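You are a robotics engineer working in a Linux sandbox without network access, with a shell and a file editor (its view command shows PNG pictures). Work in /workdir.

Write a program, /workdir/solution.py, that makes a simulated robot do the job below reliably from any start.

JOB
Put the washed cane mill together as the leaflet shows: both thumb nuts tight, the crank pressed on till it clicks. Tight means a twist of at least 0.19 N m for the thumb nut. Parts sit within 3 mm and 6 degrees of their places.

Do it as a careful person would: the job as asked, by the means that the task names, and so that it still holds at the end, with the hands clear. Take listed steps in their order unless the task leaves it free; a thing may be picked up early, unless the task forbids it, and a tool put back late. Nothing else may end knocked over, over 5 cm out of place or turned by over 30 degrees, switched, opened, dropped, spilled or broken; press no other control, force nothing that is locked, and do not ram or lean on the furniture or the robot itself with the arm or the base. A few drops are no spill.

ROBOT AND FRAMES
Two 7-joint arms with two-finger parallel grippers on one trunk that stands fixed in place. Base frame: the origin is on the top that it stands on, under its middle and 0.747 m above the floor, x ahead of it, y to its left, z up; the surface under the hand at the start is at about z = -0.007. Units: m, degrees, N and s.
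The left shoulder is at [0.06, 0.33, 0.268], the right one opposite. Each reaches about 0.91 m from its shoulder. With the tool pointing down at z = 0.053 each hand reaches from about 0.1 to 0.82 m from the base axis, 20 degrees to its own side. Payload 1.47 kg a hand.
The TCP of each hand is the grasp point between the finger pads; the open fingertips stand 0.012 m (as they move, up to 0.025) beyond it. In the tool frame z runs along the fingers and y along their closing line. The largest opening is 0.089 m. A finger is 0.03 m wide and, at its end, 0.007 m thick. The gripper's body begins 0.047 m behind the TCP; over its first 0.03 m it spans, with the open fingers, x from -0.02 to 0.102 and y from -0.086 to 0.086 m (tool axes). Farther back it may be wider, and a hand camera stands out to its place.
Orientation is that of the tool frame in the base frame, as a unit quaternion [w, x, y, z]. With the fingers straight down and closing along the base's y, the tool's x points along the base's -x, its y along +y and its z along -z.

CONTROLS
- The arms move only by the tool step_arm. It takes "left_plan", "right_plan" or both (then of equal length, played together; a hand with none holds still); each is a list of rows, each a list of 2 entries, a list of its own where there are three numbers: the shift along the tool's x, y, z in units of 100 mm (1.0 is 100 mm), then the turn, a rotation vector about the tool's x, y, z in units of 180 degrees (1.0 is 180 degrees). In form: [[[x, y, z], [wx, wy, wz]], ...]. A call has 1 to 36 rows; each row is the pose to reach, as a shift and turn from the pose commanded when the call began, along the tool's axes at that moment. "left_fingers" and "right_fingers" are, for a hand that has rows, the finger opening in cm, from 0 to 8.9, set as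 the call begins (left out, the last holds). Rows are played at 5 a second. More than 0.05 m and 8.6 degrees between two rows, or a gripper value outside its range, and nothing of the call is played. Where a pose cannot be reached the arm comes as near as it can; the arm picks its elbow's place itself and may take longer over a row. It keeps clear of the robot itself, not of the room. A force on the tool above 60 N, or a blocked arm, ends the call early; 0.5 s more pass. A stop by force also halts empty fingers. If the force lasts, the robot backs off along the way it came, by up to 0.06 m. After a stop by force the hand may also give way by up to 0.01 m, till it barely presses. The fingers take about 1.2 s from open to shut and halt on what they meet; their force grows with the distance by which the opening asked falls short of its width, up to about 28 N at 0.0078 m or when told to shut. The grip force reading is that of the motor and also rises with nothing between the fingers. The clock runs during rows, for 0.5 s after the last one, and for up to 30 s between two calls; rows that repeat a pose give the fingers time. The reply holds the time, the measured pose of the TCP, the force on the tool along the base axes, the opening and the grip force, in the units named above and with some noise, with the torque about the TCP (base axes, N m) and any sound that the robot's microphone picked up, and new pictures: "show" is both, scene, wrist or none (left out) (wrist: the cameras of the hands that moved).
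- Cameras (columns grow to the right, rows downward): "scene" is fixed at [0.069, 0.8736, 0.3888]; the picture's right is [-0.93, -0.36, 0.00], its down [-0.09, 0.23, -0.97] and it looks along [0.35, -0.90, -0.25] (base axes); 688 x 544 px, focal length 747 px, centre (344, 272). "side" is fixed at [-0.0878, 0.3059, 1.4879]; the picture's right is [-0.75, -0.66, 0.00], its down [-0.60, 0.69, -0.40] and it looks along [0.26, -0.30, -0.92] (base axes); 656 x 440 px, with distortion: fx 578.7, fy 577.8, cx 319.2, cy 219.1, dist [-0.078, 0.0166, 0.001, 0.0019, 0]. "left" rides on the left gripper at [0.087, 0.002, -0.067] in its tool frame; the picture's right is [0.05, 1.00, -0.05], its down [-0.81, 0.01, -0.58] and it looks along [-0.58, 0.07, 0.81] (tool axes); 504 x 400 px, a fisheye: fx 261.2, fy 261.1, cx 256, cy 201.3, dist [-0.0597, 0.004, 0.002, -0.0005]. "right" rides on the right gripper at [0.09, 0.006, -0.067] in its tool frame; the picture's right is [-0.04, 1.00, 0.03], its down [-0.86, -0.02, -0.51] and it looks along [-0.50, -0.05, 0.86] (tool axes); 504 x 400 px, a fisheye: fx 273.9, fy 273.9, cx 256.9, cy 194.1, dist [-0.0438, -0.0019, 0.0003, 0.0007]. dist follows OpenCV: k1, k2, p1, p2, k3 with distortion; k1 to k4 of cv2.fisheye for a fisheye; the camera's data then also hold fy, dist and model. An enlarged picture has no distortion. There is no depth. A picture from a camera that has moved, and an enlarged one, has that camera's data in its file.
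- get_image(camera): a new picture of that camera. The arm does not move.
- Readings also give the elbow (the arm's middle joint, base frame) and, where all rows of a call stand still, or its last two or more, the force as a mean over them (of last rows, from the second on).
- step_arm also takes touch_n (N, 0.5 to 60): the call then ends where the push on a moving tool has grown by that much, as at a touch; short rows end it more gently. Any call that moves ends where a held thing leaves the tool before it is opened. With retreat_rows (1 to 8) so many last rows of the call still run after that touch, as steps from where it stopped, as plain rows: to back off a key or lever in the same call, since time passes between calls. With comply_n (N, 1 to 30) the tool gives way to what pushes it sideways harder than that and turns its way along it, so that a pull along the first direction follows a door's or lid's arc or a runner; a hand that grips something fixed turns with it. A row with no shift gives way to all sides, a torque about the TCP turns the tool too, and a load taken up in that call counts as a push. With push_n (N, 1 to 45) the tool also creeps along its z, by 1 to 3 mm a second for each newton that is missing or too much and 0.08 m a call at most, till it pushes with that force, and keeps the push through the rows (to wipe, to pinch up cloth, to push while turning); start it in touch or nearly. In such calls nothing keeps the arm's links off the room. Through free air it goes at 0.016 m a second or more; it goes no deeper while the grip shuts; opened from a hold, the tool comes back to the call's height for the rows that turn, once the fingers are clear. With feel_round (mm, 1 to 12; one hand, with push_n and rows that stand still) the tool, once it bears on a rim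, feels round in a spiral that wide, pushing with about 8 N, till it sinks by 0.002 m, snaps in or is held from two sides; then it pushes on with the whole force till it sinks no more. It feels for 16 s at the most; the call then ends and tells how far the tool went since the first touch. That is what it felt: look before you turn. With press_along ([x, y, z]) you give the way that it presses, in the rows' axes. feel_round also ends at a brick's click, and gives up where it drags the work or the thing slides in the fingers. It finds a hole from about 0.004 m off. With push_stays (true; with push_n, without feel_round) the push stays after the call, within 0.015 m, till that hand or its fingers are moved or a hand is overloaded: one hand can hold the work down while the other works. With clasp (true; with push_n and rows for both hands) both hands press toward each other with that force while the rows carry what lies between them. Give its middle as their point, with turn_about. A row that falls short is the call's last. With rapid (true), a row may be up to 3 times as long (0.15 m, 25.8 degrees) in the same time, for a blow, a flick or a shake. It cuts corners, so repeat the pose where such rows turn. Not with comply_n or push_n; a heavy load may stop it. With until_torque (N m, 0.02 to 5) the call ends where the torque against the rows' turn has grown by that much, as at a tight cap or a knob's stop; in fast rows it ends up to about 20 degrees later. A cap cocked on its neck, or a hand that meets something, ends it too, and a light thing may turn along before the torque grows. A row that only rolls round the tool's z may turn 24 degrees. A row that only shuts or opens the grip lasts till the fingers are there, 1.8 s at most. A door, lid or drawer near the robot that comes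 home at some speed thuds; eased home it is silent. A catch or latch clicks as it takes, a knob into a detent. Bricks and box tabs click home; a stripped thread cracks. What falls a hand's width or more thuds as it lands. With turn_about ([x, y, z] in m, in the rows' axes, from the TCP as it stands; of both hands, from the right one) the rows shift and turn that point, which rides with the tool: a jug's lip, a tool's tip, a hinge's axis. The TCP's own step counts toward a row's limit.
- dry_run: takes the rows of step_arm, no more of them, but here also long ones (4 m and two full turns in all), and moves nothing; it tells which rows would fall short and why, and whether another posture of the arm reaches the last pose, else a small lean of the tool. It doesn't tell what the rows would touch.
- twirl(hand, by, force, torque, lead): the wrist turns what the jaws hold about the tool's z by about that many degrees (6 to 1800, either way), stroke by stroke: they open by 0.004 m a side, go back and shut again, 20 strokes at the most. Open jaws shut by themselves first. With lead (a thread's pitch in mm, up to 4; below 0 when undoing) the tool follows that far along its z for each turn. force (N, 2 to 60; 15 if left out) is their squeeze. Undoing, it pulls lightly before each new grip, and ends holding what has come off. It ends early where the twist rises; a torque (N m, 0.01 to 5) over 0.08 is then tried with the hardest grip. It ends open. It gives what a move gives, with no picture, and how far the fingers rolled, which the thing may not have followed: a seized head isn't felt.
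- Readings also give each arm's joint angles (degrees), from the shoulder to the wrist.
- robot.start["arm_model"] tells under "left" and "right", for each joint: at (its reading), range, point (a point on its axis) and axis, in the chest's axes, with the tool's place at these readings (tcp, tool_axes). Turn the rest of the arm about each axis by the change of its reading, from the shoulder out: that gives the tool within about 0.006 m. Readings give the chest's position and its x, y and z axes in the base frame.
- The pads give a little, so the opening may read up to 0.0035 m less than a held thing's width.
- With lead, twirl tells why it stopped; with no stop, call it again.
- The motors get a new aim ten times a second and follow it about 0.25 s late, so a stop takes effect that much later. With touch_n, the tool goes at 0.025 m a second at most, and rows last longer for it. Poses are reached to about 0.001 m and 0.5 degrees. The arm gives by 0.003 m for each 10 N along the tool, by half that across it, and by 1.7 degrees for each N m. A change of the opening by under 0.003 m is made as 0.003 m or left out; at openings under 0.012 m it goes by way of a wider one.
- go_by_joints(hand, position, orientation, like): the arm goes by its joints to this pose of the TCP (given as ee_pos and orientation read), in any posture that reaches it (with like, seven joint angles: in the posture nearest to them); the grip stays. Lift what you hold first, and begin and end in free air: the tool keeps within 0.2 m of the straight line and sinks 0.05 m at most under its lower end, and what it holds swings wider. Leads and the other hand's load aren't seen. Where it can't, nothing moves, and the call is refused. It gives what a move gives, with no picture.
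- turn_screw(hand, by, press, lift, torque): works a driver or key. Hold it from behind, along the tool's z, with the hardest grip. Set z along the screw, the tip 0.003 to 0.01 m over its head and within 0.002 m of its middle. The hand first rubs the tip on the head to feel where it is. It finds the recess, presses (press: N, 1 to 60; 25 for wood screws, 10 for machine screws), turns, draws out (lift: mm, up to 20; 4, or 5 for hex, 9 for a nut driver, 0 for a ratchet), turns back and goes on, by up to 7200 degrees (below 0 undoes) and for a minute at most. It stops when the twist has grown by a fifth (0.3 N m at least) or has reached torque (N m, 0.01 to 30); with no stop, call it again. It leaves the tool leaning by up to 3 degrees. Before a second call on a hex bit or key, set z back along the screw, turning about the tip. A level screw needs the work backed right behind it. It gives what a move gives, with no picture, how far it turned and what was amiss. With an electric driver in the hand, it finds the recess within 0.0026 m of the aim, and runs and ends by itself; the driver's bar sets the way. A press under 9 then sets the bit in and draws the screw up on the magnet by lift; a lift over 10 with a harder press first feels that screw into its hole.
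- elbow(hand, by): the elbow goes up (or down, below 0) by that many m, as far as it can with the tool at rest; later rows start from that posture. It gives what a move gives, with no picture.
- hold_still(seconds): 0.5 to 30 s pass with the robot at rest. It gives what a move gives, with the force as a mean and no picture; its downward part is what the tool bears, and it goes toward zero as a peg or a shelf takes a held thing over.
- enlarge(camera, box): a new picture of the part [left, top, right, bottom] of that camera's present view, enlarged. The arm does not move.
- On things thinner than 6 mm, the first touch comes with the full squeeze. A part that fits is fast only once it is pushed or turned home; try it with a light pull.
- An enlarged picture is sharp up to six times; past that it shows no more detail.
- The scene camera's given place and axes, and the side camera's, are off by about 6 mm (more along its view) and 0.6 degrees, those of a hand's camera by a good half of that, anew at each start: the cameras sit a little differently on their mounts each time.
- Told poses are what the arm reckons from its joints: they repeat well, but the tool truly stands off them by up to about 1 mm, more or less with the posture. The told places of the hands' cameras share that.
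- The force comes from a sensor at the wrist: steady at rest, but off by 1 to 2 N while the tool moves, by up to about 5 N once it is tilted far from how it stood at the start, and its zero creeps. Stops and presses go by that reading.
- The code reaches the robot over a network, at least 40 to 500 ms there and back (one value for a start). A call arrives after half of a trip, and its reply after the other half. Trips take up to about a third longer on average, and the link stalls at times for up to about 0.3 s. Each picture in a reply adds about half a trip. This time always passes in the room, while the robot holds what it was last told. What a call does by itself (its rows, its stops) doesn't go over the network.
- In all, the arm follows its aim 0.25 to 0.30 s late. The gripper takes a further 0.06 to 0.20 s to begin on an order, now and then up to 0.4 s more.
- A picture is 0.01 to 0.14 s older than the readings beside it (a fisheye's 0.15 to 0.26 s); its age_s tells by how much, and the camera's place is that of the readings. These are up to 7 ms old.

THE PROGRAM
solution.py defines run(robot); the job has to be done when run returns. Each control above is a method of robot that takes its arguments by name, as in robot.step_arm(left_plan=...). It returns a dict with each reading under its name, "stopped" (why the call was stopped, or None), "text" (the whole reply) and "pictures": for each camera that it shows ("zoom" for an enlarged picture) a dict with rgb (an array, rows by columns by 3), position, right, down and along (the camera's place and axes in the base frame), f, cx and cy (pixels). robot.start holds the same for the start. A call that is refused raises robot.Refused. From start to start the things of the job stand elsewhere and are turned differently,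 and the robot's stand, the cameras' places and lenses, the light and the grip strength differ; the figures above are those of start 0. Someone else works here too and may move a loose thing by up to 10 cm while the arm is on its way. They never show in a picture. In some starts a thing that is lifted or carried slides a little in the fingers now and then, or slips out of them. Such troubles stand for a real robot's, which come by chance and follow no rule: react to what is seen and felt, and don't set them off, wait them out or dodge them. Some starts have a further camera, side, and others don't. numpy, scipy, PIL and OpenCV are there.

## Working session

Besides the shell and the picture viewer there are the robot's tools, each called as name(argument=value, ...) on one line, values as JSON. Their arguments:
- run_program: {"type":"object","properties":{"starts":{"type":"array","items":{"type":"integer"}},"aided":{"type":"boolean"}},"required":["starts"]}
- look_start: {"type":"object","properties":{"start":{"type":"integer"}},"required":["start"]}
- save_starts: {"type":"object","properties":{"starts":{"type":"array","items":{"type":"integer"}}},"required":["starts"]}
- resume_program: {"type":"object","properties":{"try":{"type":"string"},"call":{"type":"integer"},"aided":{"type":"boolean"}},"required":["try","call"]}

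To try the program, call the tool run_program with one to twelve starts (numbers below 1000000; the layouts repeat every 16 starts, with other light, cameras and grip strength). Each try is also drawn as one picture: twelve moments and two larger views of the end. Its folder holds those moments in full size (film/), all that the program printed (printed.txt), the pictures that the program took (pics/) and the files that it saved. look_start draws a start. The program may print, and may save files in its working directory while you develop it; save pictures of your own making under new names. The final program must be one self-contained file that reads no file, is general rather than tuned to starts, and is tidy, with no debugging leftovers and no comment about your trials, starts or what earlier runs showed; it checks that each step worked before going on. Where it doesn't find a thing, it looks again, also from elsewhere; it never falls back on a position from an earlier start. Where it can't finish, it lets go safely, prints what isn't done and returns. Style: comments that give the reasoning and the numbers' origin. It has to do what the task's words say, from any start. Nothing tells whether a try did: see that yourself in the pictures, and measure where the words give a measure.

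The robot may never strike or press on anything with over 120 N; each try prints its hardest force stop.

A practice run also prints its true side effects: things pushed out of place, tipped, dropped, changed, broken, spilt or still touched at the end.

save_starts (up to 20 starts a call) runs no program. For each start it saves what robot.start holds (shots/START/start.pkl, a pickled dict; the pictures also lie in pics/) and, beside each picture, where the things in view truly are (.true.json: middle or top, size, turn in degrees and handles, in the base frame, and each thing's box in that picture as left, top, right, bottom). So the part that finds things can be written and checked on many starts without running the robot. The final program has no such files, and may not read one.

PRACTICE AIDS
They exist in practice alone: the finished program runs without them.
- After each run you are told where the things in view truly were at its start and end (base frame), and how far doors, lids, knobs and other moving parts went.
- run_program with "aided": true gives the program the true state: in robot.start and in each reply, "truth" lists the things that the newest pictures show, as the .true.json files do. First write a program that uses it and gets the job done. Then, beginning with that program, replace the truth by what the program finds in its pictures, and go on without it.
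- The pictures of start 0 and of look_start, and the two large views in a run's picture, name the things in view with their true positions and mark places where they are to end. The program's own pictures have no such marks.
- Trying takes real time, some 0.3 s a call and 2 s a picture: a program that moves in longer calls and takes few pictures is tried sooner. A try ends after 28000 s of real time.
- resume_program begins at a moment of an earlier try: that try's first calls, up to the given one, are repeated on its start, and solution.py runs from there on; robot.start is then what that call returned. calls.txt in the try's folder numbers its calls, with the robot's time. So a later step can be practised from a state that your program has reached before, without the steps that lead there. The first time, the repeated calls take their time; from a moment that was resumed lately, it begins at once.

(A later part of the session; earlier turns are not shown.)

```bash
cd /workdir; python3 -c "
import json,glob
for s in range(16):
    try: t=json.load(open(f'shots/{s}/pics/000_side.true.json'))
    except Exception as e: print(s,e); continue
    print('---',s)
    for th in t['things']: print('  ',th['name'].ljust(20),th.get('centre'),th.get('size'),th.get('yaw'),th.get('tilt'),th.get('foot_top_z'),[k for k in th if k not in ('name','centre','size','yaw','tilt','foot_top_z','box')])
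"; python3 -c "
import cv2,scipy,numpy,PIL; print(cv2.__version__,scipy.__version__,numpy.__version__,PIL.__version__)
import pkgutil; print([m.name for m in pkgutil.iter_modules() if 'site-packages' in str(m.module_finder)])"; which gcc g++ cc clang
```

```text
--- 0
   short-axle roller    [0.48, -0.138, 0.051] [0.061, 0.06, 0.116] -14.0 0 [-0.007, 0.109] []
   long-axle roller     [0.346, 0.36, 0.063] [0.061, 0.06, 0.141] -150.0 0 [-0.007, 0.134] []
   short-axle roller    [0.139, -0.002, 0.051] [0.061, 0.06, 0.116] -66.0 0 [-0.007, 0.109] []
   flanged bush         [0.22, -0.025, 0.003] [0.027, 0.027, 0.02] -8.0 0 [-0.007, 0.012] []
   flanged bush         [0.244, -0.084, 0.003] [0.027, 0.027, 0.02] -116.0 0 [-0.007, 0.012] []
   flanged bush         [0.543, -0.065, 0.003] [0.027, 0.027, 0.02] 47.0 0 [-0.007, 0.012] []
   flanged bush         [0.424, -0.05, 0.003] [0.027, 0.027, 0.02] -96.0 0 [-0.007, 0.012] []
   flanged bush         [0.48, 0.319, 0.003] [0.027, 0.027, 0.02] 169.0 0 [-0.007, 0.012] []
   flanged bush         [0.585, 0.104, 0.003] [0.027, 0.027, 0.02] 61.0 0 [-0.007, 0.012] []
   mill top plate       [0.201, -0.431, 0.014] [0.25, 0.041, 0.012] -91.0 0 [0.008, 0.02] []
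   feed plate           [0.333, -0.521, 0.035] [0.049, 0.005, 0.072] -94.0 0 [-0.001, 0.071] []
   juice chute          [0.407, -0.664, 0.002] [0.027, 0.059, 0.028] -176.0 20 [-0.021, 0.026] []
   tasting cup          [0.444, -0.415, 0.008] [0.051, 0.051, 0.031] -5.0 0 [-0.007, 0.024] []
   juice strainer       [0.276, -0.66, 0.002] [0.054, 0.054, 0.019] -48.0 0 [-0.007, 0.011] []
   thumb nut            [0.351, -0.389, 0.006] [0.029, 0.029, 0.016] -127.0 0 [-0.001, 0.014] []
   thumb nut            [0.429, -0.552, 0.001] [0.029, 0.029, 0.016] -20.0 0 [-0.007, 0.008] []
--- 1
   short-axle roller    [0.089, 0.13, 0.053] [0.058, 0.057, 0.112] 12.0 0 [-0.003, 0.109] []
   long-axle roller     [0.219, 0.014, 0.075] [0.058, 0.057, 0.135] -109.0 0 [0.007, 0.143] []
   short-axle roller    [0.289, 0.553, 0.053] [0.058, 0.057, 0.112] -75.0 0 [-0.003, 0.109] []
   flanged bush         [0.191, 0.316, 0.006] [0.026, 0.026, 0.019] 132.0 0 [-0.003, 0.016] []
   flanged bush         [0.547, 0.375, 0.006] [0.026, 0.026, 0.019] 175.0 0 [-0.003, 0.016] []
   flanged bush         [0.42, 0.178, 0.006] [0.026, 0.026, 0.019] -106.0 0 [-0.003, 0.016] []
   flanged bush         [0.236, 0.309, 0.006] [0.026, 0.026, 0.019] -1.0 0 [-0.003, 0.016] []
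   flanged bush         [0.547, 0.487, 0.006] [0.026, 0.026, 0.019] -101.0 0 [-0.003, 0.016] []
   flanged bush         [0.513, 0.005, 0.006] [0.026, 0.026, 0.019] -169.0 0 [-0.003, 0.016] []
   mill top plate       [0.236, -0.216, 0.017] [0.241, 0.04, 0.011] -100.0 0 [0.012, 0.023] []
   feed plate           [0.368, -0.256, 0.037] [0.047, 0.005, 0.07] -91.0 0 [0.002, 0.072] []
   juice chute          [0.319, -0.145, 0.011] [0.026, 0.056, 0.027] -81.0 20 [-0.011, 0.034] []
   tasting cup          [0.105, -0.15, 0.012] [0.049, 0.049, 0.03] -45.0 0 [-0.003, 0.027] []
   juice strainer       [0.434, -0.3, 0.01] [0.052, 0.052, 0.018] 173.0 15 [-0.005, 0.026] []
   thumb nut            [0.229, 0.18, 0.004] [0.028, 0.028, 0.015] 131.0 0 [-0.003, 0.012] []
   thumb nut            [0.3, -0.39, 0.004] [0.028, 0.028, 0.015] 163.0 0 [-0.003, 0.012] []
--- 2
   short-axle roller    [0.458, 0.131, 0.054] [0.059, 0.058, 0.114] 17.0 0 [-0.003, 0.111] []
   long-axle roller     [0.145, 0.492, 0.066] [0.059, 0.058, 0.138] 164.0 0 [-0.003, 0.135] []
   short-axle roller    [0.426, 0.671, 0.025] [0.059, 0.058, 0.114] -174.0 85 [-0.022, 0.071] []
   flanged bush         [0.53, 0.291, 0.007] [0.027, 0.027, 0.019] 176.0 0 [-0.003, 0.016] []
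   flanged bush         [0.571, 0.348, 0.007] [0.027, 0.027, 0.019] 29.0 0 [-0.003, 0.016] []
   flanged bush         [0.321, 0.394, 0.013] [0.027, 0.027, 0.019] -143.0 0 [0.003, 0.022] []
   flanged bush         [0.452, 0.28, 0.007] [0.027, 0.027, 0.019] 107.0 0 [-0.003, 0.016] []
   flanged bush         [0.493, 0.345, 0.007] [0.027, 0.027, 0.019] 115.0 0 [-0.003, 0.016] []
   flanged bush         [0.195, 0.17, 0.007] [0.027, 0.027, 0.019] -81.0 0 [-0.003, 0.016] []
   mill top plate       [0.273, -0.123, 0.018] [0.245, 0.04, 0.011] -85.0 0 [0.013, 0.024] []
   feed plate           [0.377, -0.21, 0.038] [0.048, 0.005, 0.071] -76.0 0 [0.003, 0.074] []
   juice chute          [0.182, -0.109, 0.006] [0.027, 0.057, 0.028] 123.0 20 [-0.017, 0.03] []
   tasting cup          [0.459, -0.39, 0.013] [0.05, 0.05, 0.031] 72.0 0 [-0.003, 0.028] []
   juice strainer       [0.347, -0.366, 0.006] [0.053, 0.053, 0.018] -2.0 0 [-0.003, 0.016] []
   thumb nut            [0.381, 0.048, 0.006] [0.029, 0.029, 0.015] 158.0 9 [-0.004, 0.017] []
   thumb nut            [0.431, 0.205, 0.005] [0.029, 0.029, 0.015] 84.0 0 [-0.003, 0.013] []
--- 3
   short-axle roller    [0.547, 0.215, 0.052] [0.059, 0.058, 0.112] -10.0 0 [-0.004, 0.108] []
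   long-axle roller     [0.239, 0.037, 0.067] [0.059, 0.058, 0.136] 90.0 0 [-0.001, 0.135] []
   short-axle roller    [0.447, 0.437, 0.052] [0.059, 0.058, 0.112] -29.0 0 [-0.004, 0.108] []
   flanged bush         [0.164, 0.49, 0.005] [0.026, 0.026, 0.019] -30.0 0 [-0.004, 0.014] []
   flanged bush         [0.525, 0.328, 0.005] [0.026, 0.026, 0.019] -123.0 0 [-0.004, 0.014] []
   flanged bush         [0.266, 0.11, 0.005] [0.026, 0.026, 0.019] 33.0 0 [-0.004, 0.014] []
   flanged bush         [0.358, 0.564, 0.005] [0.026, 0.026, 0.019] 12.0 0 [-0.004, 0.014] []
   flanged bush         [0.24, 0.221, 0.005] [0.026, 0.026, 0.019] -148.0 0 [-0.004, 0.014] []
   flanged bush         [0.169, 0.411, 0.005] [0.026, 0.026, 0.019] 164.0 0 [-0.004, 0.014] []
   mill top plate       [0.286, -0.186, 0.016] [0.242, 0.04, 0.011] -85.0 0 [0.011, 0.022] []
   feed plate           [0.421, -0.269, 0.036] [0.047, 0.005, 0.07] -92.0 0 [0.001, 0.071] []
   juice chute          [0.451, 0.037, 0.005] [0.026, 0.057, 0.027] -139.0 20 [-0.018, 0.027] []
   tasting cup          [0.531, 0.111, 0.011] [0.049, 0.049, 0.03] 140.0 0 [-0.004, 0.026] []
   juice strainer       [0.356, -0.295, 0.01] [0.052, 0.052, 0.018] -104.0 0 [0.001, 0.019] []
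   thumb nut            [0.108, -0.148, 0.003] [0.028, 0.028, 0.015] 172.0 0 [-0.004, 0.011] []
   thumb nut            [0.484, -0.146, 0.003] [0.028, 0.028, 0.015] -8.0 0 [-0.004, 0.011] []
--- 4
   short-axle roller    [0.301, 0.263, 0.049] [0.06, 0.059, 0.115] -180.0 0 [-0.008, 0.106] []
   long-axle roller     [0.181, 0.257, 0.061] [0.06, 0.059, 0.139] 127.0 0 [-0.008, 0.13] []
   short-axle roller    [0.532, 0.645, 0.049] [0.06, 0.059, 0.115] -122.0 0 [-0.008, 0.106] []
   flanged bush         [0.627, 0.253, 0.001] [0.027, 0.027, 0.019] 54.0 0 [-0.008, 0.011] []
   flanged bush         [0.546, 0.292, 0.001] [0.027, 0.027, 0.019] 71.0 0 [-0.008, 0.011] []
   flanged bush         [0.48, 0.201, 0.001] [0.027, 0.027, 0.019] 176.0 0 [-0.008, 0.011] []
   flanged bush         [0.247, 0.52, 0.001] [0.027, 0.027, 0.019] -90.0 0 [-0.008, 0.011] []
   flanged bush         [0.3, 0.653, 0.001] [0.027, 0.027, 0.019] -4.0 0 [-0.008, 0.011] []
   flanged bush         [0.343, 0.452, 0.007] [0.027, 0.027, 0.019] -30.0 0 [-0.003, 0.017] []
   mill top plate       [0.208, -0.101, 0.013] [0.247, 0.04, 0.012] -89.0 0 [0.007, 0.019] []
   feed plate           [0.376, -0.193, 0.033] [0.048, 0.005, 0.071] -99.0 0 [-0.003, 0.069] []
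   juice chute          [0.439, 0.072, 0.001] [0.027, 0.058, 0.028] -168.0 20 [-0.022, 0.024] []
   tasting cup          [0.292, -0.109, 0.013] [0.05, 0.05, 0.031] 96.0 0 [-0.003, 0.028] []
   juice strainer       [0.228, -0.354, 0.001] [0.053, 0.053, 0.018] 160.0 0 [-0.008, 0.01] []
   thumb nut            [0.469, 0.127, -0.001] [0.029, 0.029, 0.015] 80.0 0 [-0.008, 0.007] []
   thumb nut            [0.373, -0.373, -0.001] [0.029, 0.029, 0.015] 176.0 0 [-0.008, 0.007] []
--- 5
   short-axle roller    [0.487, -0.039, 0.049] [0.061, 0.061, 0.118] 24.0 0 [-0.009, 0.108] []
   long-axle roller     [0.111, 0.202, 0.062] [0.061, 0.061, 0.143] 25.0 0 [-0.009, 0.133] []
   short-axle roller    [0.461, 0.068, 0.049] [0.061, 0.061, 0.118] 90.0 0 [-0.009, 0.108] []
   flanged bush         [0.578, 0.008, 0.0] [0.028, 0.028, 0.02] 73.0 0 [-0.009, 0.01] []
   flanged bush         [0.35, 0.18, 0.006] [0.028, 0.028, 0.02] -63.0 0 [-0.004, 0.016] []
   flanged bush         [0.508, 0.291, 0.004] [0.028, 0.028, 0.02] 73.0 90 [-0.016, 0.024] []
   flanged bush         [0.535, 0.365, 0.0] [0.028, 0.028, 0.02] -76.0 0 [-0.009, 0.01] []
   flanged bush         [0.448, 0.368, 0.0] [0.028, 0.028, 0.02] -162.0 0 [-0.009, 0.01] []
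   flanged bush         [0.185, 0.008, 0.0] [0.028, 0.028, 0.02] 96.0 0 [-0.009, 0.01] []
   mill top plate       [0.242, -0.338, 0.012] [0.254, 0.042, 0.012] -96.0 0 [0.006, 0.018] []
   feed plate           [0.361, -0.427, 0.033] [0.05, 0.005, 0.073] -100.0 0 [-0.004, 0.07] []
   juice chute          [0.364, -0.61, 0.0] [0.028, 0.059, 0.029] 154.0 20 [-0.024, 0.024] []
   tasting cup          [0.108, -0.114, 0.006] [0.052, 0.052, 0.032] 51.0 0 [-0.009, 0.022] []
   juice strainer       [0.2, -0.536, 0.0] [0.054, 0.054, 0.019] -62.0 0 [-0.009, 0.009] []
   thumb nut            [0.046, -0.184, -0.002] [0.03, 0.03, 0.016] 147.0 0 [-0.009, 0.006] []
   thumb nut            [0.322, -0.379, 0.004] [0.03, 0.03, 0.016] 153.0 0 [-0.004, 0.012] []
--- 6
   short-axle roller    [0.301, 0.418, 0.06] [0.058, 0.058, 0.112] 80.0 0 [0.004, 0.116] []
   long-axle roller     [0.293, 0.258, 0.072] [0.058, 0.058, 0.136] -170.0 0 [0.004, 0.14] []
   short-axle roller    [0.076, 0.104, 0.055] [0.058, 0.058, 0.112] 95.0 0 [-0.002, 0.111] []
   flanged bush         [0.221, 0.252, 0.014] [0.026, 0.026, 0.019] 26.0 0 [0.004, 0.023] []
   flanged bush         [0.15, 0.105, 0.008] [0.026, 0.026, 0.019] -55.0 0 [-0.002, 0.017] []
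   flanged bush         [0.536, 0.346, 0.008] [0.026, 0.026, 0.019] -35.0 0 [-0.002, 0.017] []
   flanged bush         [0.301, 0.534, 0.008] [0.026, 0.026, 0.019] 88.0 0 [-0.002, 0.017] []
   flanged bush         [0.224, 0.108, 0.008] [0.026, 0.026, 0.019] 114.0 0 [-0.002, 0.017] []
   flanged bush         [0.52, 0.152, 0.008] [0.026, 0.026, 0.019] 64.0 0 [-0.002, 0.017] []
   mill top plate       [0.235, -0.268, 0.019] [0.242, 0.04, 0.011] -91.0 0 [0.014, 0.025] []
   feed plate           [0.384, -0.291, 0.039] [0.047, 0.005, 0.07] -87.0 0 [0.004, 0.074] []
   juice chute          [0.42, -0.495, 0.007] [0.026, 0.057, 0.027] 74.0 20 [-0.015, 0.03] []
   tasting cup          [0.376, -0.005, 0.014] [0.049, 0.049, 0.03] 112.0 0 [-0.002, 0.029] []
   juice strainer       [0.302, -0.51, 0.007] [0.052, 0.052, 0.018] 176.0 0 [-0.002, 0.016] []
   thumb nut            [0.426, -0.104, 0.006] [0.028, 0.028, 0.015] -57.0 0 [-0.002, 0.014] []
   thumb nut            [0.15, -0.15, 0.006] [0.028, 0.028, 0.015] 125.0 0 [-0.002, 0.014] []
--- 7
   short-axle roller    [0.427, 0.397, 0.054] [0.057, 0.057, 0.11] 168.0 0 [-0.002, 0.109] []
   long-axle roller     [0.196, 0.067, 0.065] [0.057, 0.057, 0.133] 28.0 0 [-0.002, 0.132] []
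   short-axle roller    [0.081, 0.449, 0.054] [0.057, 0.057, 0.11] 19.0 0 [-0.002, 0.109] []
   flanged bush         [0.107, 0.202, 0.008] [0.026, 0.026, 0.019] -47.0 0 [-0.002, 0.017] []
   flanged bush         [0.483, 0.215, 0.008] [0.026, 0.026, 0.019] -132.0 0 [-0.002, 0.017] []
   flanged bush         [0.353, 0.094, 0.008] [0.026, 0.026, 0.019] -144.0 0 [-0.002, 0.017] []
   flanged bush         [0.5, 0.12, 0.008] [0.026, 0.026, 0.019] 164.0 0 [-0.002, 0.017] []
   flanged bush         [0.207, 0.14, 0.008] [0.026, 0.026, 0.019] 4.0 0 [-0.002, 0.017] []
   flanged bush         [0.289, 0.235, 0.013] [0.026, 0.026, 0.019] 102.0 0 [0.004, 0.023] []
   mill top plate       [0.193, -0.287, 0.019] [0.237, 0.039, 0.011] -99.0 0 [0.013, 0.024] []
   feed plate           [0.311, -0.358, 0.038] [0.046, 0.005, 0.069] -97.0 0 [0.004, 0.073] []
   juice chute          [0.267, -0.31, 0.013] [0.026, 0.056, 0.027] 69.0 20 [-0.009, 0.035] []
   tasting cup          [0.315, -0.23, 0.019] [0.048, 0.048, 0.03] 161.0 0 [0.004, 0.034] []
   juice strainer       [0.379, -0.38, 0.01] [0.051, 0.051, 0.018] -150.0 10 [-0.005, 0.026] []
   thumb nut            [0.174, -0.126, 0.006] [0.028, 0.028, 0.015] 65.0 0 [-0.002, 0.013] []
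   thumb nut            [0.117, 0.021, 0.006] [0.028, 0.028, 0.015] -19.0 0 [-0.002, 0.013] []
--- 8
   short-axle roller    [0.483, 0.014, 0.055] [0.061, 0.06, 0.116] 46.0 0 [-0.003, 0.114] []
   long-axle roller     [0.16, -0.072, 0.068] [0.061, 0.06, 0.141] -90.0 0 [-0.003, 0.138] []
   short-axle roller    [0.493, 0.315, 0.055] [0.061, 0.06, 0.116] 85.0 0 [-0.003, 0.114] []
   flanged bush         [0.279, 0.421, 0.007] [0.027, 0.027, 0.02] -149.0 0 [-0.003, 0.017] []
   flanged bush         [0.26, 0.115, 0.013] [0.027, 0.027, 0.02] -95.0 0 [0.003, 0.023] []
   flanged bush         [0.527, -0.108, 0.007] [0.027, 0.027, 0.02] -129.0 0 [-0.003, 0.017] []
   flanged bush         [0.094, 0.115, 0.007] [0.027, 0.027, 0.02] -69.0 0 [-0.003, 0.017] []
   flanged bush         [0.235, -0.005, 0.007] [0.027, 0.027, 0.02] -173.0 0 [-0.003, 0.017] []
   flanged bush         [0.27, 0.338, 0.013] [0.027, 0.027, 0.02] -136.0 0 [0.003, 0.023] []
   mill top plate       [0.282, -0.389, 0.019] [0.25, 0.041, 0.012] -102.0 0 [0.013, 0.025] []
   feed plate           [0.414, -0.408, 0.039] [0.049, 0.005, 0.072] -75.0 0 [0.003, 0.075] []
   juice chute          [0.5, -0.213, 0.007] [0.027, 0.059, 0.028] 130.0 20 [-0.017, 0.03] []
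   tasting cup          [0.169, -0.352, 0.013] [0.051, 0.051, 0.031] 49.0 0 [-0.003, 0.029] []
   juice strainer       [0.365, -0.442, 0.012] [0.054, 0.054, 0.019] -7.0 0 [0.003, 0.022] []
   thumb nut            [0.462, -0.105, 0.005] [0.029, 0.029, 0.016] -41.0 0 [-0.003, 0.013] []
   thumb nut            [0.419, -0.563, 0.005] [0.029, 0.029, 0.016] 93.0 0 [-0.003, 0.013] []
--- 9
   short-axle roller    [0.274, 0.461, 0.032] [0.059, 0.058, 0.113] 82.0 85 [-0.012, 0.076] []
   long-axle roller     [0.514, 0.17, 0.068] [0.059, 0.058, 0.137] 180.0 0 [0.0, 0.136] []
   short-axle roller    [0.296, 0.278, 0.056] [0.059, 0.058, 0.113] -93.0 0 [0.0, 0.113] []
   flanged bush         [0.203, 0.192, 0.009] [0.027, 0.027, 0.019] 8.0 0 [0.0, 0.019] []
   flanged bush         [0.115, 0.448, 0.009] [0.027, 0.027, 0.019] -73.0 0 [0.0, 0.019] []
   flanged bush         [0.218, 0.129, 0.009] [0.027, 0.027, 0.019] -96.0 0 [0.0, 0.019] []
   flanged bush         [0.231, 0.538, 0.009] [0.027, 0.027, 0.019] 170.0 0 [0.0, 0.019] []
   flanged bush         [0.366, 0.614, 0.009] [0.027, 0.027, 0.019] 173.0 0 [0.0, 0.019] []
   flanged bush         [0.194, 0.259, 0.009] [0.027, 0.027, 0.019] -7.0 0 [0.0, 0.019] []
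   mill top plate       [0.251, -0.187, 0.02] [0.243, 0.04, 0.011] -93.0 0 [0.015, 0.026] []
   feed plate           [0.39, -0.238, 0.04] [0.048, 0.005, 0.07] -77.0 0 [0.005, 0.076] []
   juice chute          [0.453, -0.25, 0.011] [0.027, 0.057, 0.028] -45.0 13 [-0.009, 0.03] []
   tasting cup          [0.342, -0.426, 0.015] [0.049, 0.049, 0.03] 84.0 0 [0.0, 0.03] []
   juice strainer       [0.34, -0.138, 0.014] [0.052, 0.052, 0.018] 45.0 0 [0.005, 0.023] []
   thumb nut            [0.466, -0.392, 0.007] [0.028, 0.028, 0.015] -70.0 0 [0.0, 0.015] []
   thumb nut            [0.423, 0.001, 0.007] [0.028, 0.028, 0.015] -143.0 0 [0.0, 0.015] []
--- 10
   short-axle roller    [0.465, 0.324, 0.047] [0.059, 0.058, 0.113] -111.0 0 [-0.009, 0.104] []
   long-axle roller     [0.223, 0.259, 0.065] [0.059, 0.058, 0.137] 136.0 0 [-0.004, 0.133] []
   short-axle roller    [0.101, 0.148, 0.047] [0.059, 0.058, 0.113] 81.0 0 [-0.009, 0.104] []
   flanged bush         [0.381, 0.251, 0.0] [0.027, 0.027, 0.019] -45.0 0 [-0.009, 0.01] []
   flanged bush         [0.129, 0.001, 0.0] [0.027, 0.027, 0.019] -26.0 0 [-0.009, 0.01] []
   flanged bush         [0.129, 0.07, 0.0] [0.027, 0.027, 0.019] 102.0 0 [-0.009, 0.01] []
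   flanged bush         [0.405, 0.172, 0.0] [0.027, 0.027, 0.019] -117.0 0 [-0.009, 0.01] []
   flanged bush         [0.492, 0.127, 0.0] [0.027, 0.027, 0.019] -33.0 0 [-0.009, 0.01] []
   flanged bush         [0.184, 0.332, 0.006] [0.027, 0.027, 0.019] 98.0 0 [-0.004, 0.015] []
   mill top plate       [0.335, -0.289, 0.011] [0.244, 0.04, 0.011] -75.0 0 [0.006, 0.017] []
   feed plate           [0.478, -0.309, 0.031] [0.048, 0.005, 0.07] -82.0 0 [-0.004, 0.067] []
   juice chute          [0.43, -0.482, 0.0] [0.027, 0.057, 0.028] -134.0 20 [-0.023, 0.023] []
   tasting cup          [0.521, -0.203, 0.009] [0.049, 0.049, 0.03] -66.0 10 [-0.01, 0.029] []
   juice strainer       [0.184, -0.12, 0.0] [0.052, 0.052, 0.018] 38.0 0 [-0.009, 0.009] []
   thumb nut            [0.423, -0.049, -0.002] [0.029, 0.029, 0.015] 134.0 0 [-0.009, 0.006] []
   thumb nut            [0.438, 0.066, -0.002] [0.029, 0.029, 0.015] 123.0 0 [-0.009, 0.006] []
11 [Errno 2] No such file or directory: 'shots/11/pics/000_side.true.json'
--- 12
   short-axle roller    [0.273, 0.267, 0.032] [0.06, 0.059, 0.115] -102.0 84 [-0.013, 0.078] []
   long-axle roller     [0.195, 0.05, 0.068] [0.06, 0.059, 0.139] 108.0 0 [-0.001, 0.138] []
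   short-axle roller    [0.539, 0.294, 0.056] [0.06, 0.059, 0.115] -80.0 0 [-0.001, 0.114] []
   flanged bush         [0.327, 0.2, 0.014] [0.027, 0.027, 0.019] -4.0 0 [0.005, 0.024] []
   flanged bush         [0.422, 0.46, 0.009] [0.027, 0.027, 0.019] 41.0 0 [-0.001, 0.018] []
   flanged bush         [0.16, -0.114, 0.009] [0.027, 0.027, 0.019] -158.0 0 [-0.001, 0.018] []
   flanged bush         [0.224, 0.437, 0.009] [0.027, 0.027, 0.019] -54.0 0 [-0.001, 0.018] []
   flanged bush         [0.293, 0.147, 0.009] [0.027, 0.027, 0.019] 36.0 0 [-0.001, 0.018] []
   flanged bush         [0.517, 0.035, 0.009] [0.027, 0.027, 0.019] -44.0 0 [-0.001, 0.018] []
   mill top plate       [0.262, -0.306, 0.02] [0.247, 0.041, 0.012] -91.0 0 [0.014, 0.026] []
   feed plate           [0.382, -0.356, 0.04] [0.048, 0.005, 0.071] -88.0 0 [0.005, 0.076] []
   juice chute          [0.46, -0.297, 0.01] [0.027, 0.058, 0.028] -51.0 13 [-0.01, 0.03] []
   tasting cup          [0.144, -0.216, 0.014] [0.05, 0.05, 0.031] 97.0 0 [-0.001, 0.03] []
   juice strainer       [0.423, -0.535, 0.008] [0.053, 0.053, 0.018] -65.0 0 [-0.001, 0.017] []
   thumb nut            [0.391, -0.259, 0.012] [0.029, 0.029, 0.015] 142.0 0 [0.005, 0.02] []
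   thumb nut            [0.496, -0.182, 0.007] [0.029, 0.029, 0.015] 53.0 0 [-0.001, 0.014] []
--- 13
   short-axle roller    [0.624, 0.317, 0.053] [0.057, 0.057, 0.11] 160.0 0 [-0.002, 0.108] []
   long-axle roller     [0.164, 0.494, 0.064] [0.057, 0.057, 0.134] 104.0 0 [-0.002, 0.131] []
   short-axle roller    [0.361, 0.594, 0.053] [0.057, 0.057, 0.11] 118.0 0 [-0.002, 0.108] []
   flanged bush         [0.097, 0.164, 0.007] [0.026, 0.026, 0.019] 55.0 0 [-0.002, 0.016] []
   flanged bush         [0.271, 0.265, 0.009] [0.026, 0.026, 0.019] 126.0 70 [-0.009, 0.027] []
   flanged bush         [0.469, 0.157, 0.007] [0.026, 0.026, 0.019] 52.0 0 [-0.002, 0.016] []
   flanged bush         [0.329, 0.336, 0.012] [0.026, 0.026, 0.019] -93.0 0 [0.003, 0.022] []
   flanged bush         [0.57, 0.513, 0.007] [0.026, 0.026, 0.019] -10.0 0 [-0.002, 0.016] []
   flanged bush         [0.242, 0.199, 0.007] [0.026, 0.026, 0.019] 130.0 0 [-0.002, 0.016] []
   mill top plate       [0.259, -0.222, 0.018] [0.237, 0.039, 0.011] -115.0 0 [0.012, 0.023] []
   feed plate           [0.433, -0.26, 0.037] [0.046, 0.005, 0.069] -105.0 0 [0.003, 0.072] []
   juice chute          [0.168, -0.175, 0.006] [0.026, 0.056, 0.027] -171.0 20 [-0.016, 0.029] []
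   tasting cup          [0.444, -0.419, 0.012] [0.048, 0.048, 0.03] -90.0 0 [-0.002, 0.027] []
   juice strainer       [0.323, -0.364, 0.009] [0.051, 0.051, 0.018] -165.0 9 [-0.005, 0.023] []
   thumb nut            [0.229, -0.004, 0.005] [0.028, 0.028, 0.015] -33.0 0 [-0.002, 0.012] []
   thumb nut            [0.353, -0.075, 0.007] [0.028, 0.028, 0.015] 20.0 24 [-0.007, 0.022] []
--- 14
   short-axle roller    [0.562, -0.005, 0.058] [0.06, 0.06, 0.116] -143.0 0 [0.0, 0.116] []
   long-axle roller     [0.429, 0.414, 0.07] [0.06, 0.06, 0.14] -45.0 0 [0.0, 0.14] []
   short-axle roller    [0.462, 0.205, 0.058] [0.06, 0.06, 0.116] -88.0 0 [0.0, 0.116] []
   flanged bush         [0.141, 0.149, 0.009] [0.027, 0.027, 0.019] -129.0 0 [0.0, 0.019] []
   flanged bush         [0.275, -0.053, 0.009] [0.027, 0.027, 0.019] -139.0 0 [0.0, 0.019] []
   flanged bush         [0.213, 0.054, 0.009] [0.027, 0.027, 0.019] -6.0 0 [0.0, 0.019] []
   flanged bush         [0.167, 0.312, 0.011] [0.027, 0.027, 0.019] -61.0 70 [-0.01, 0.033] []
   flanged bush         [0.42, -0.281, 0.015] [0.027, 0.027, 0.019] -178.0 0 [0.006, 0.025] []
   flanged bush         [0.195, 0.174, 0.009] [0.027, 0.027, 0.019] -8.0 0 [0.0, 0.019] []
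   mill top plate       [0.316, -0.353, 0.021] [0.249, 0.041, 0.012] -84.0 0 [0.015, 0.027] []
   feed plate           [0.476, -0.395, 0.042] [0.049, 0.005, 0.072] -83.0 0 [0.006, 0.078] []
   juice chute          [0.416, -0.346, 0.015] [0.027, 0.058, 0.028] -46.0 20 [-0.009, 0.038] []
   tasting cup          [0.131, -0.189, 0.015] [0.051, 0.051, 0.031] -70.0 0 [0.0, 0.031] []
   juice strainer       [0.417, -0.566, 0.009] [0.054, 0.054, 0.019] -11.0 0 [0.0, 0.018] []
   thumb nut            [0.23, 0.244, 0.013] [0.029, 0.029, 0.016] 76.0 0 [0.006, 0.021] []
   thumb nut            [0.453, -0.128, 0.008] [0.029, 0.029, 0.016] 42.0 0 [0.0, 0.015] []
--- 15
   short-axle roller    [0.306, 0.056, 0.057] [0.061, 0.06, 0.116] -76.0 0 [-0.001, 0.115] []
   long-axle roller     [0.091, -0.085, 0.063] [0.061, 0.06, 0.141] -136.0 0 [-0.007, 0.134] []
   short-axle roller    [0.389, -0.145, 0.051] [0.061, 0.06, 0.116] -74.0 0 [-0.007, 0.109] []
   flanged bush         [0.347, 0.279, 0.003] [0.027, 0.027, 0.02] -114.0 0 [-0.007, 0.013] []
   flanged bush         [0.192, -0.152, 0.003] [0.027, 0.027, 0.02] 37.0 0 [-0.007, 0.013] []
   flanged bush         [0.232, -0.093, 0.003] [0.027, 0.027, 0.02] -76.0 0 [-0.007, 0.013] []
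   flanged bush         [0.086, 0.066, 0.003] [0.027, 0.027, 0.02] 59.0 0 [-0.007, 0.013] []
   flanged bush         [0.086, 0.0, 0.003] [0.027, 0.027, 0.02] -5.0 0 [-0.007, 0.013] []
   flanged bush         [0.507, -0.166, 0.003] [0.027, 0.027, 0.02] 175.0 0 [-0.007, 0.013] []
   mill top plate       [0.25, -0.494, 0.015] [0.25, 0.041, 0.012] -103.0 0 [0.009, 0.02] []
   feed plate           [0.387, -0.555, 0.035] [0.049, 0.005, 0.072] -83.0 0 [-0.001, 0.071] []
   juice chute          [0.38, -0.636, 0.013] [0.027, 0.059, 0.028] 12.0 0 [-0.001, 0.027] []
   tasting cup          [0.411, -0.245, 0.009] [0.051, 0.051, 0.031] -127.0 0 [-0.007, 0.024] []
   juice strainer       [0.469, -0.351, 0.002] [0.054, 0.054, 0.019] -154.0 0 [-0.007, 0.012] []
   thumb nut            [0.313, -0.489, 0.007] [0.029, 0.029, 0.016] 82.0 0 [-0.001, 0.015] []
   thumb nut            [0.223, -0.713, 0.001] [0.029, 0.029, 0.016] -71.0 0 [-0.007, 0.009] []
4.12.0 1.16.1 2.3.5 12.3.0
['OpenGL', 'PIL', 'absl', 'etils', 'fsspec', 'glfw', 'importlib_resources', 'mujoco', 'numpy', 'scipy', 'typing_extensions', 'zipp']which: no gcc in (/usr/local/sbin:/usr/local/bin:/usr/sbin:/usr/bin:/sbin:/bin)
which: no g++ in (/usr/local/sbin:/usr/local/bin:/usr/sbin:/usr/bin:/sbin:/bin)
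which: no cc in (/usr/local/sbin:/usr/local/bin:/usr/sbin:/usr/bin:/sbin:/bin)
which: no clang in (/usr/local/sbin:/usr/local/bin:/usr/sbin:/usr/bin:/sbin:/bin)
```

```bash
cd /workdir; mkdir -p v; python3 -c "
from PIL import Image
ids=[0,1,2,3,4,5,6,7,8,9,10,12,13,14,15]
for k in range(0,15,6):
    W=Image.new('RGB',(656*3,440*2))
    for i,s in enumerate(ids[k:k+6]):
        W.paste(Image.open(f'shots/{s}/pics/000_side.png'),((i%3)*656,(i//3)*440))
    W.save(f'v/side{k}.png')
"
```

```text
(no output)
```

View /workdir/v/side0.png

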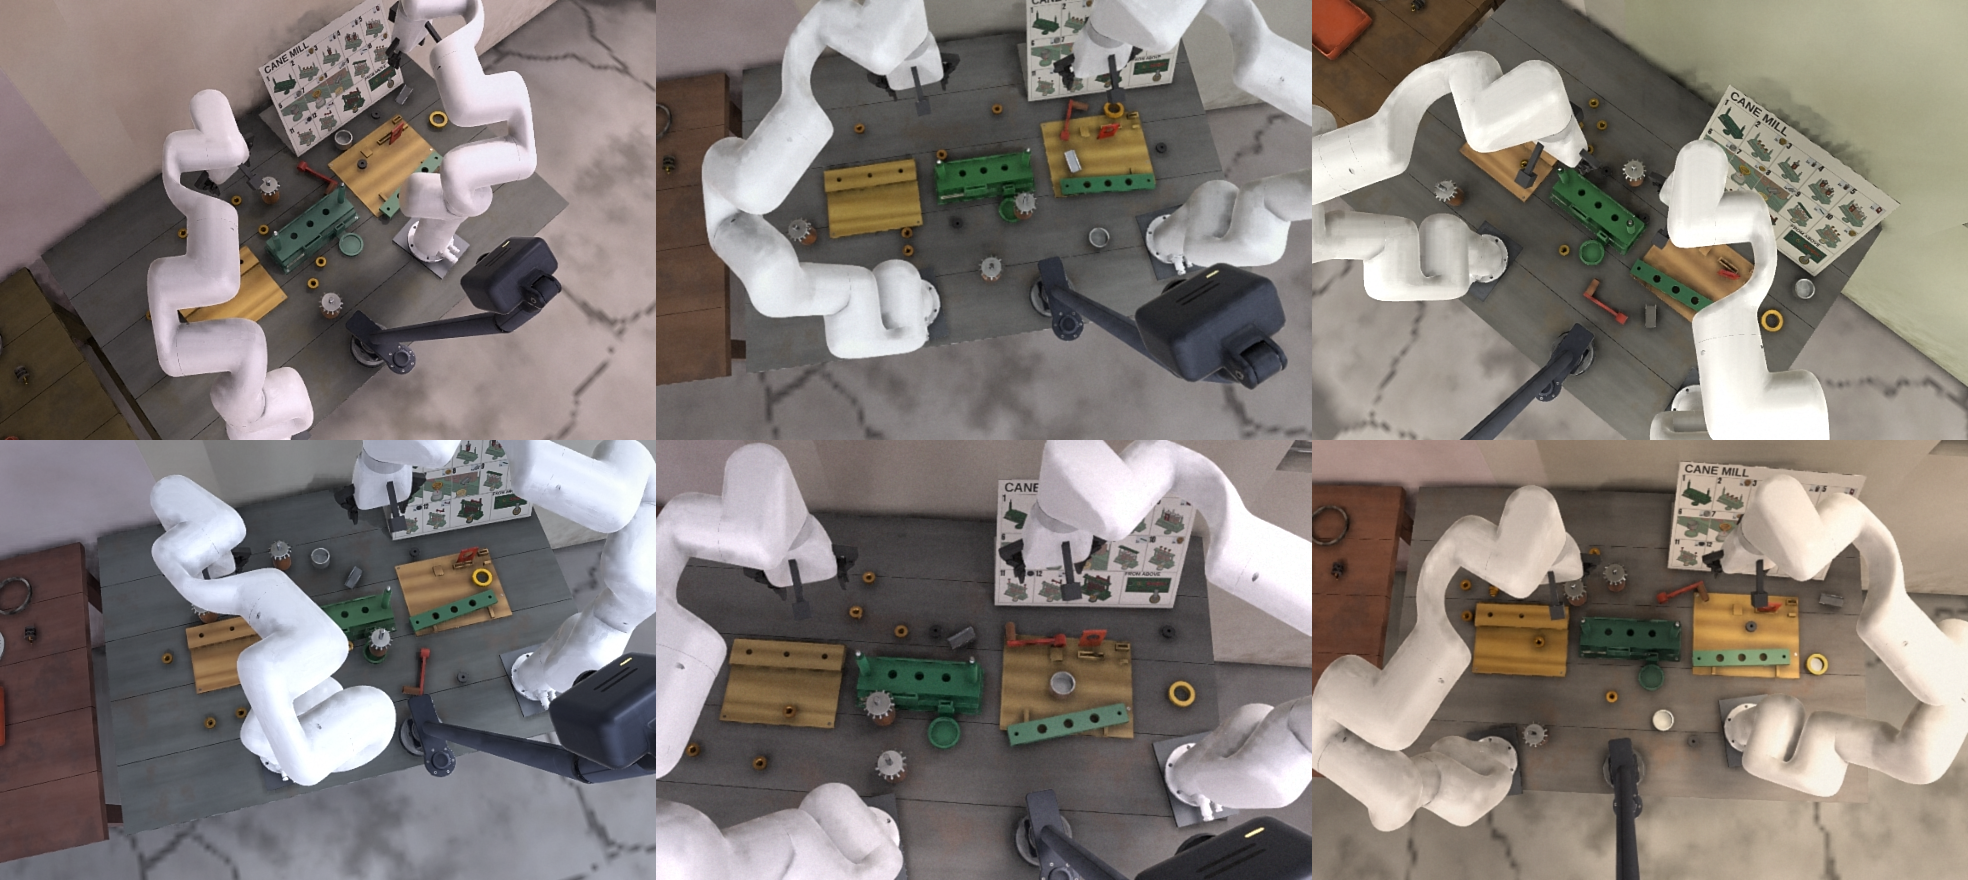

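View /workdir/v/side6.png

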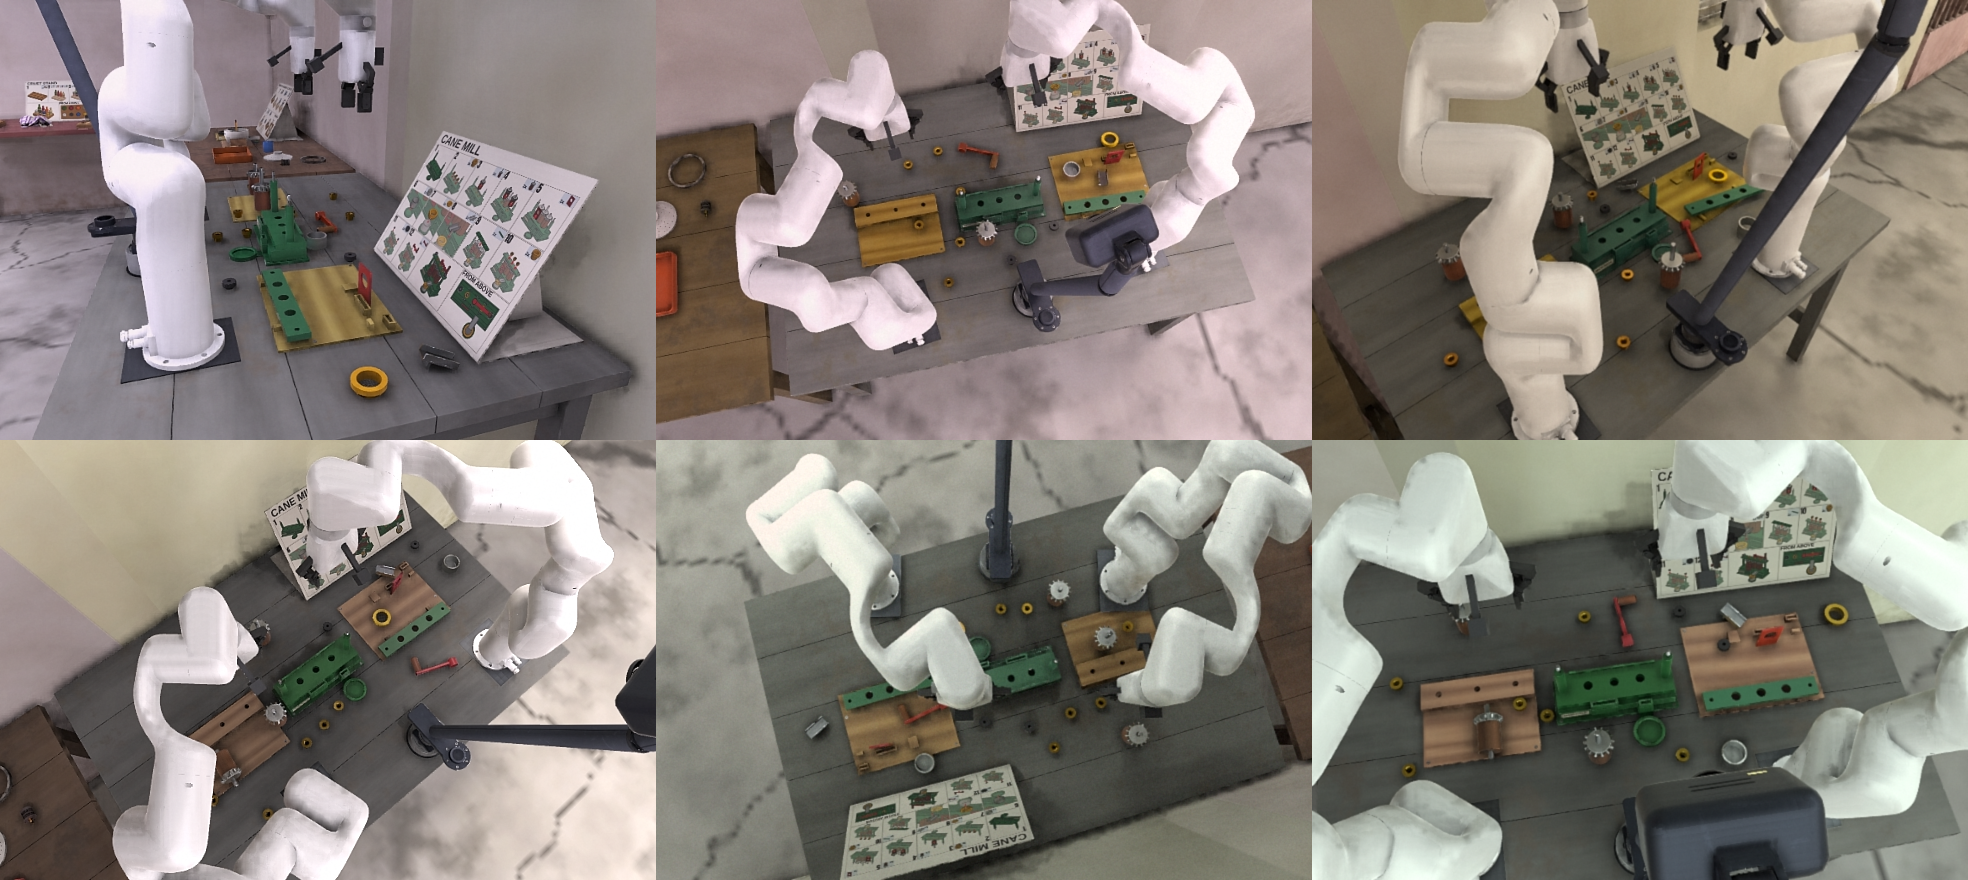

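View /workdir/v/side12.png

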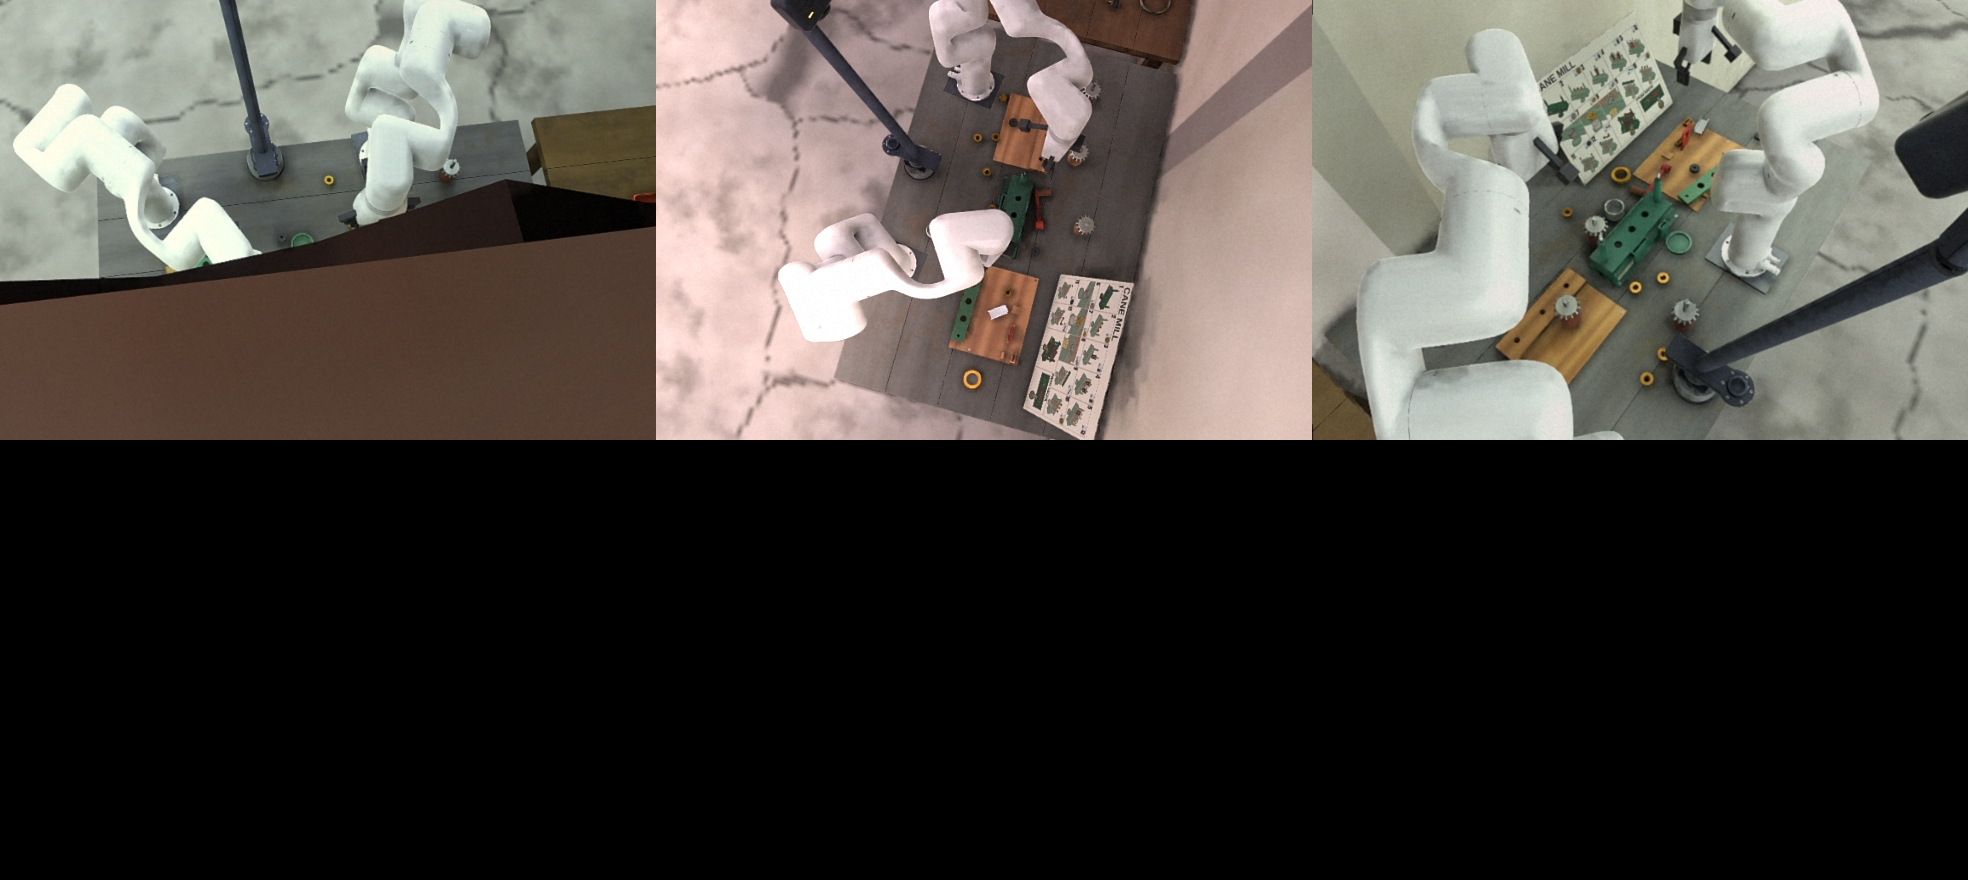

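```bash
cd /workdir; cat > solution.py <<'EOF'
import numpy as np, time, pickle
from scipy.spatial.transform import Rotation as Rot
from PIL import Image
def q2R(q): return Rot.from_quat([q[1],q[2],q[3],q[0]]).as_matrix()
DOWN=np.diag([-1.,1,-1])
def Rz(a): return Rot.from_euler('z',a,degrees=True).as_matrix()
def Ry(a): return Rot.from_euler('y',a,degrees=True).as_matrix()
class Arm:
    def __init__(s,robot,h):
        s.r=robot;s.h=h;s.p=np.array(robot.start[h+'_ee_pos']);s.R=q2R(robot.start[h+'_orientation'])
    def go(s,p,R,**k):
        d=s.R.T@(np.array(p)-s.p); w=Rot.from_matrix(s.R.T@R).as_rotvec()
        n=int(max(np.linalg.norm(d)/0.045,np.degrees(np.linalg.norm(w))/8))+1
        rows=[[list(d*(i+1)/n*10),list(w*(i+1)/n/np.pi)] for i in range(n)]
        t=time.time()
        o=s.r.step_arm(**{s.h+'_plan':rows},**k); s.p=np.array(p,float);s.R=R
        print(time.time()-t,o['text']); return o
def run(robot):
    print(robot.start.get('truth'))
    r=Arm(robot,'right'); l=Arm(robot,'left')
    l.go([0.4,0.25,0.33],DOWN)
    o=r.go([0.42,-0.5,0.36],Ry(-25)@DOWN,show='wrist')
    print([k for k in o])
    for b in ([100,20,420,274],[100,20,260,147],[260,20,420,147],[100,147,260,274],[260,147,420,274]):
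        t=time.time();o=robot.enlarge(camera='right',box=b); print(time.time()-t,o['text'],{k:(v if k!='rgb' else v.shape) for k,v in o['pictures']['zoom'].items()})
    print(o.get('truth'))
EOF
```

```text
(no output)
```

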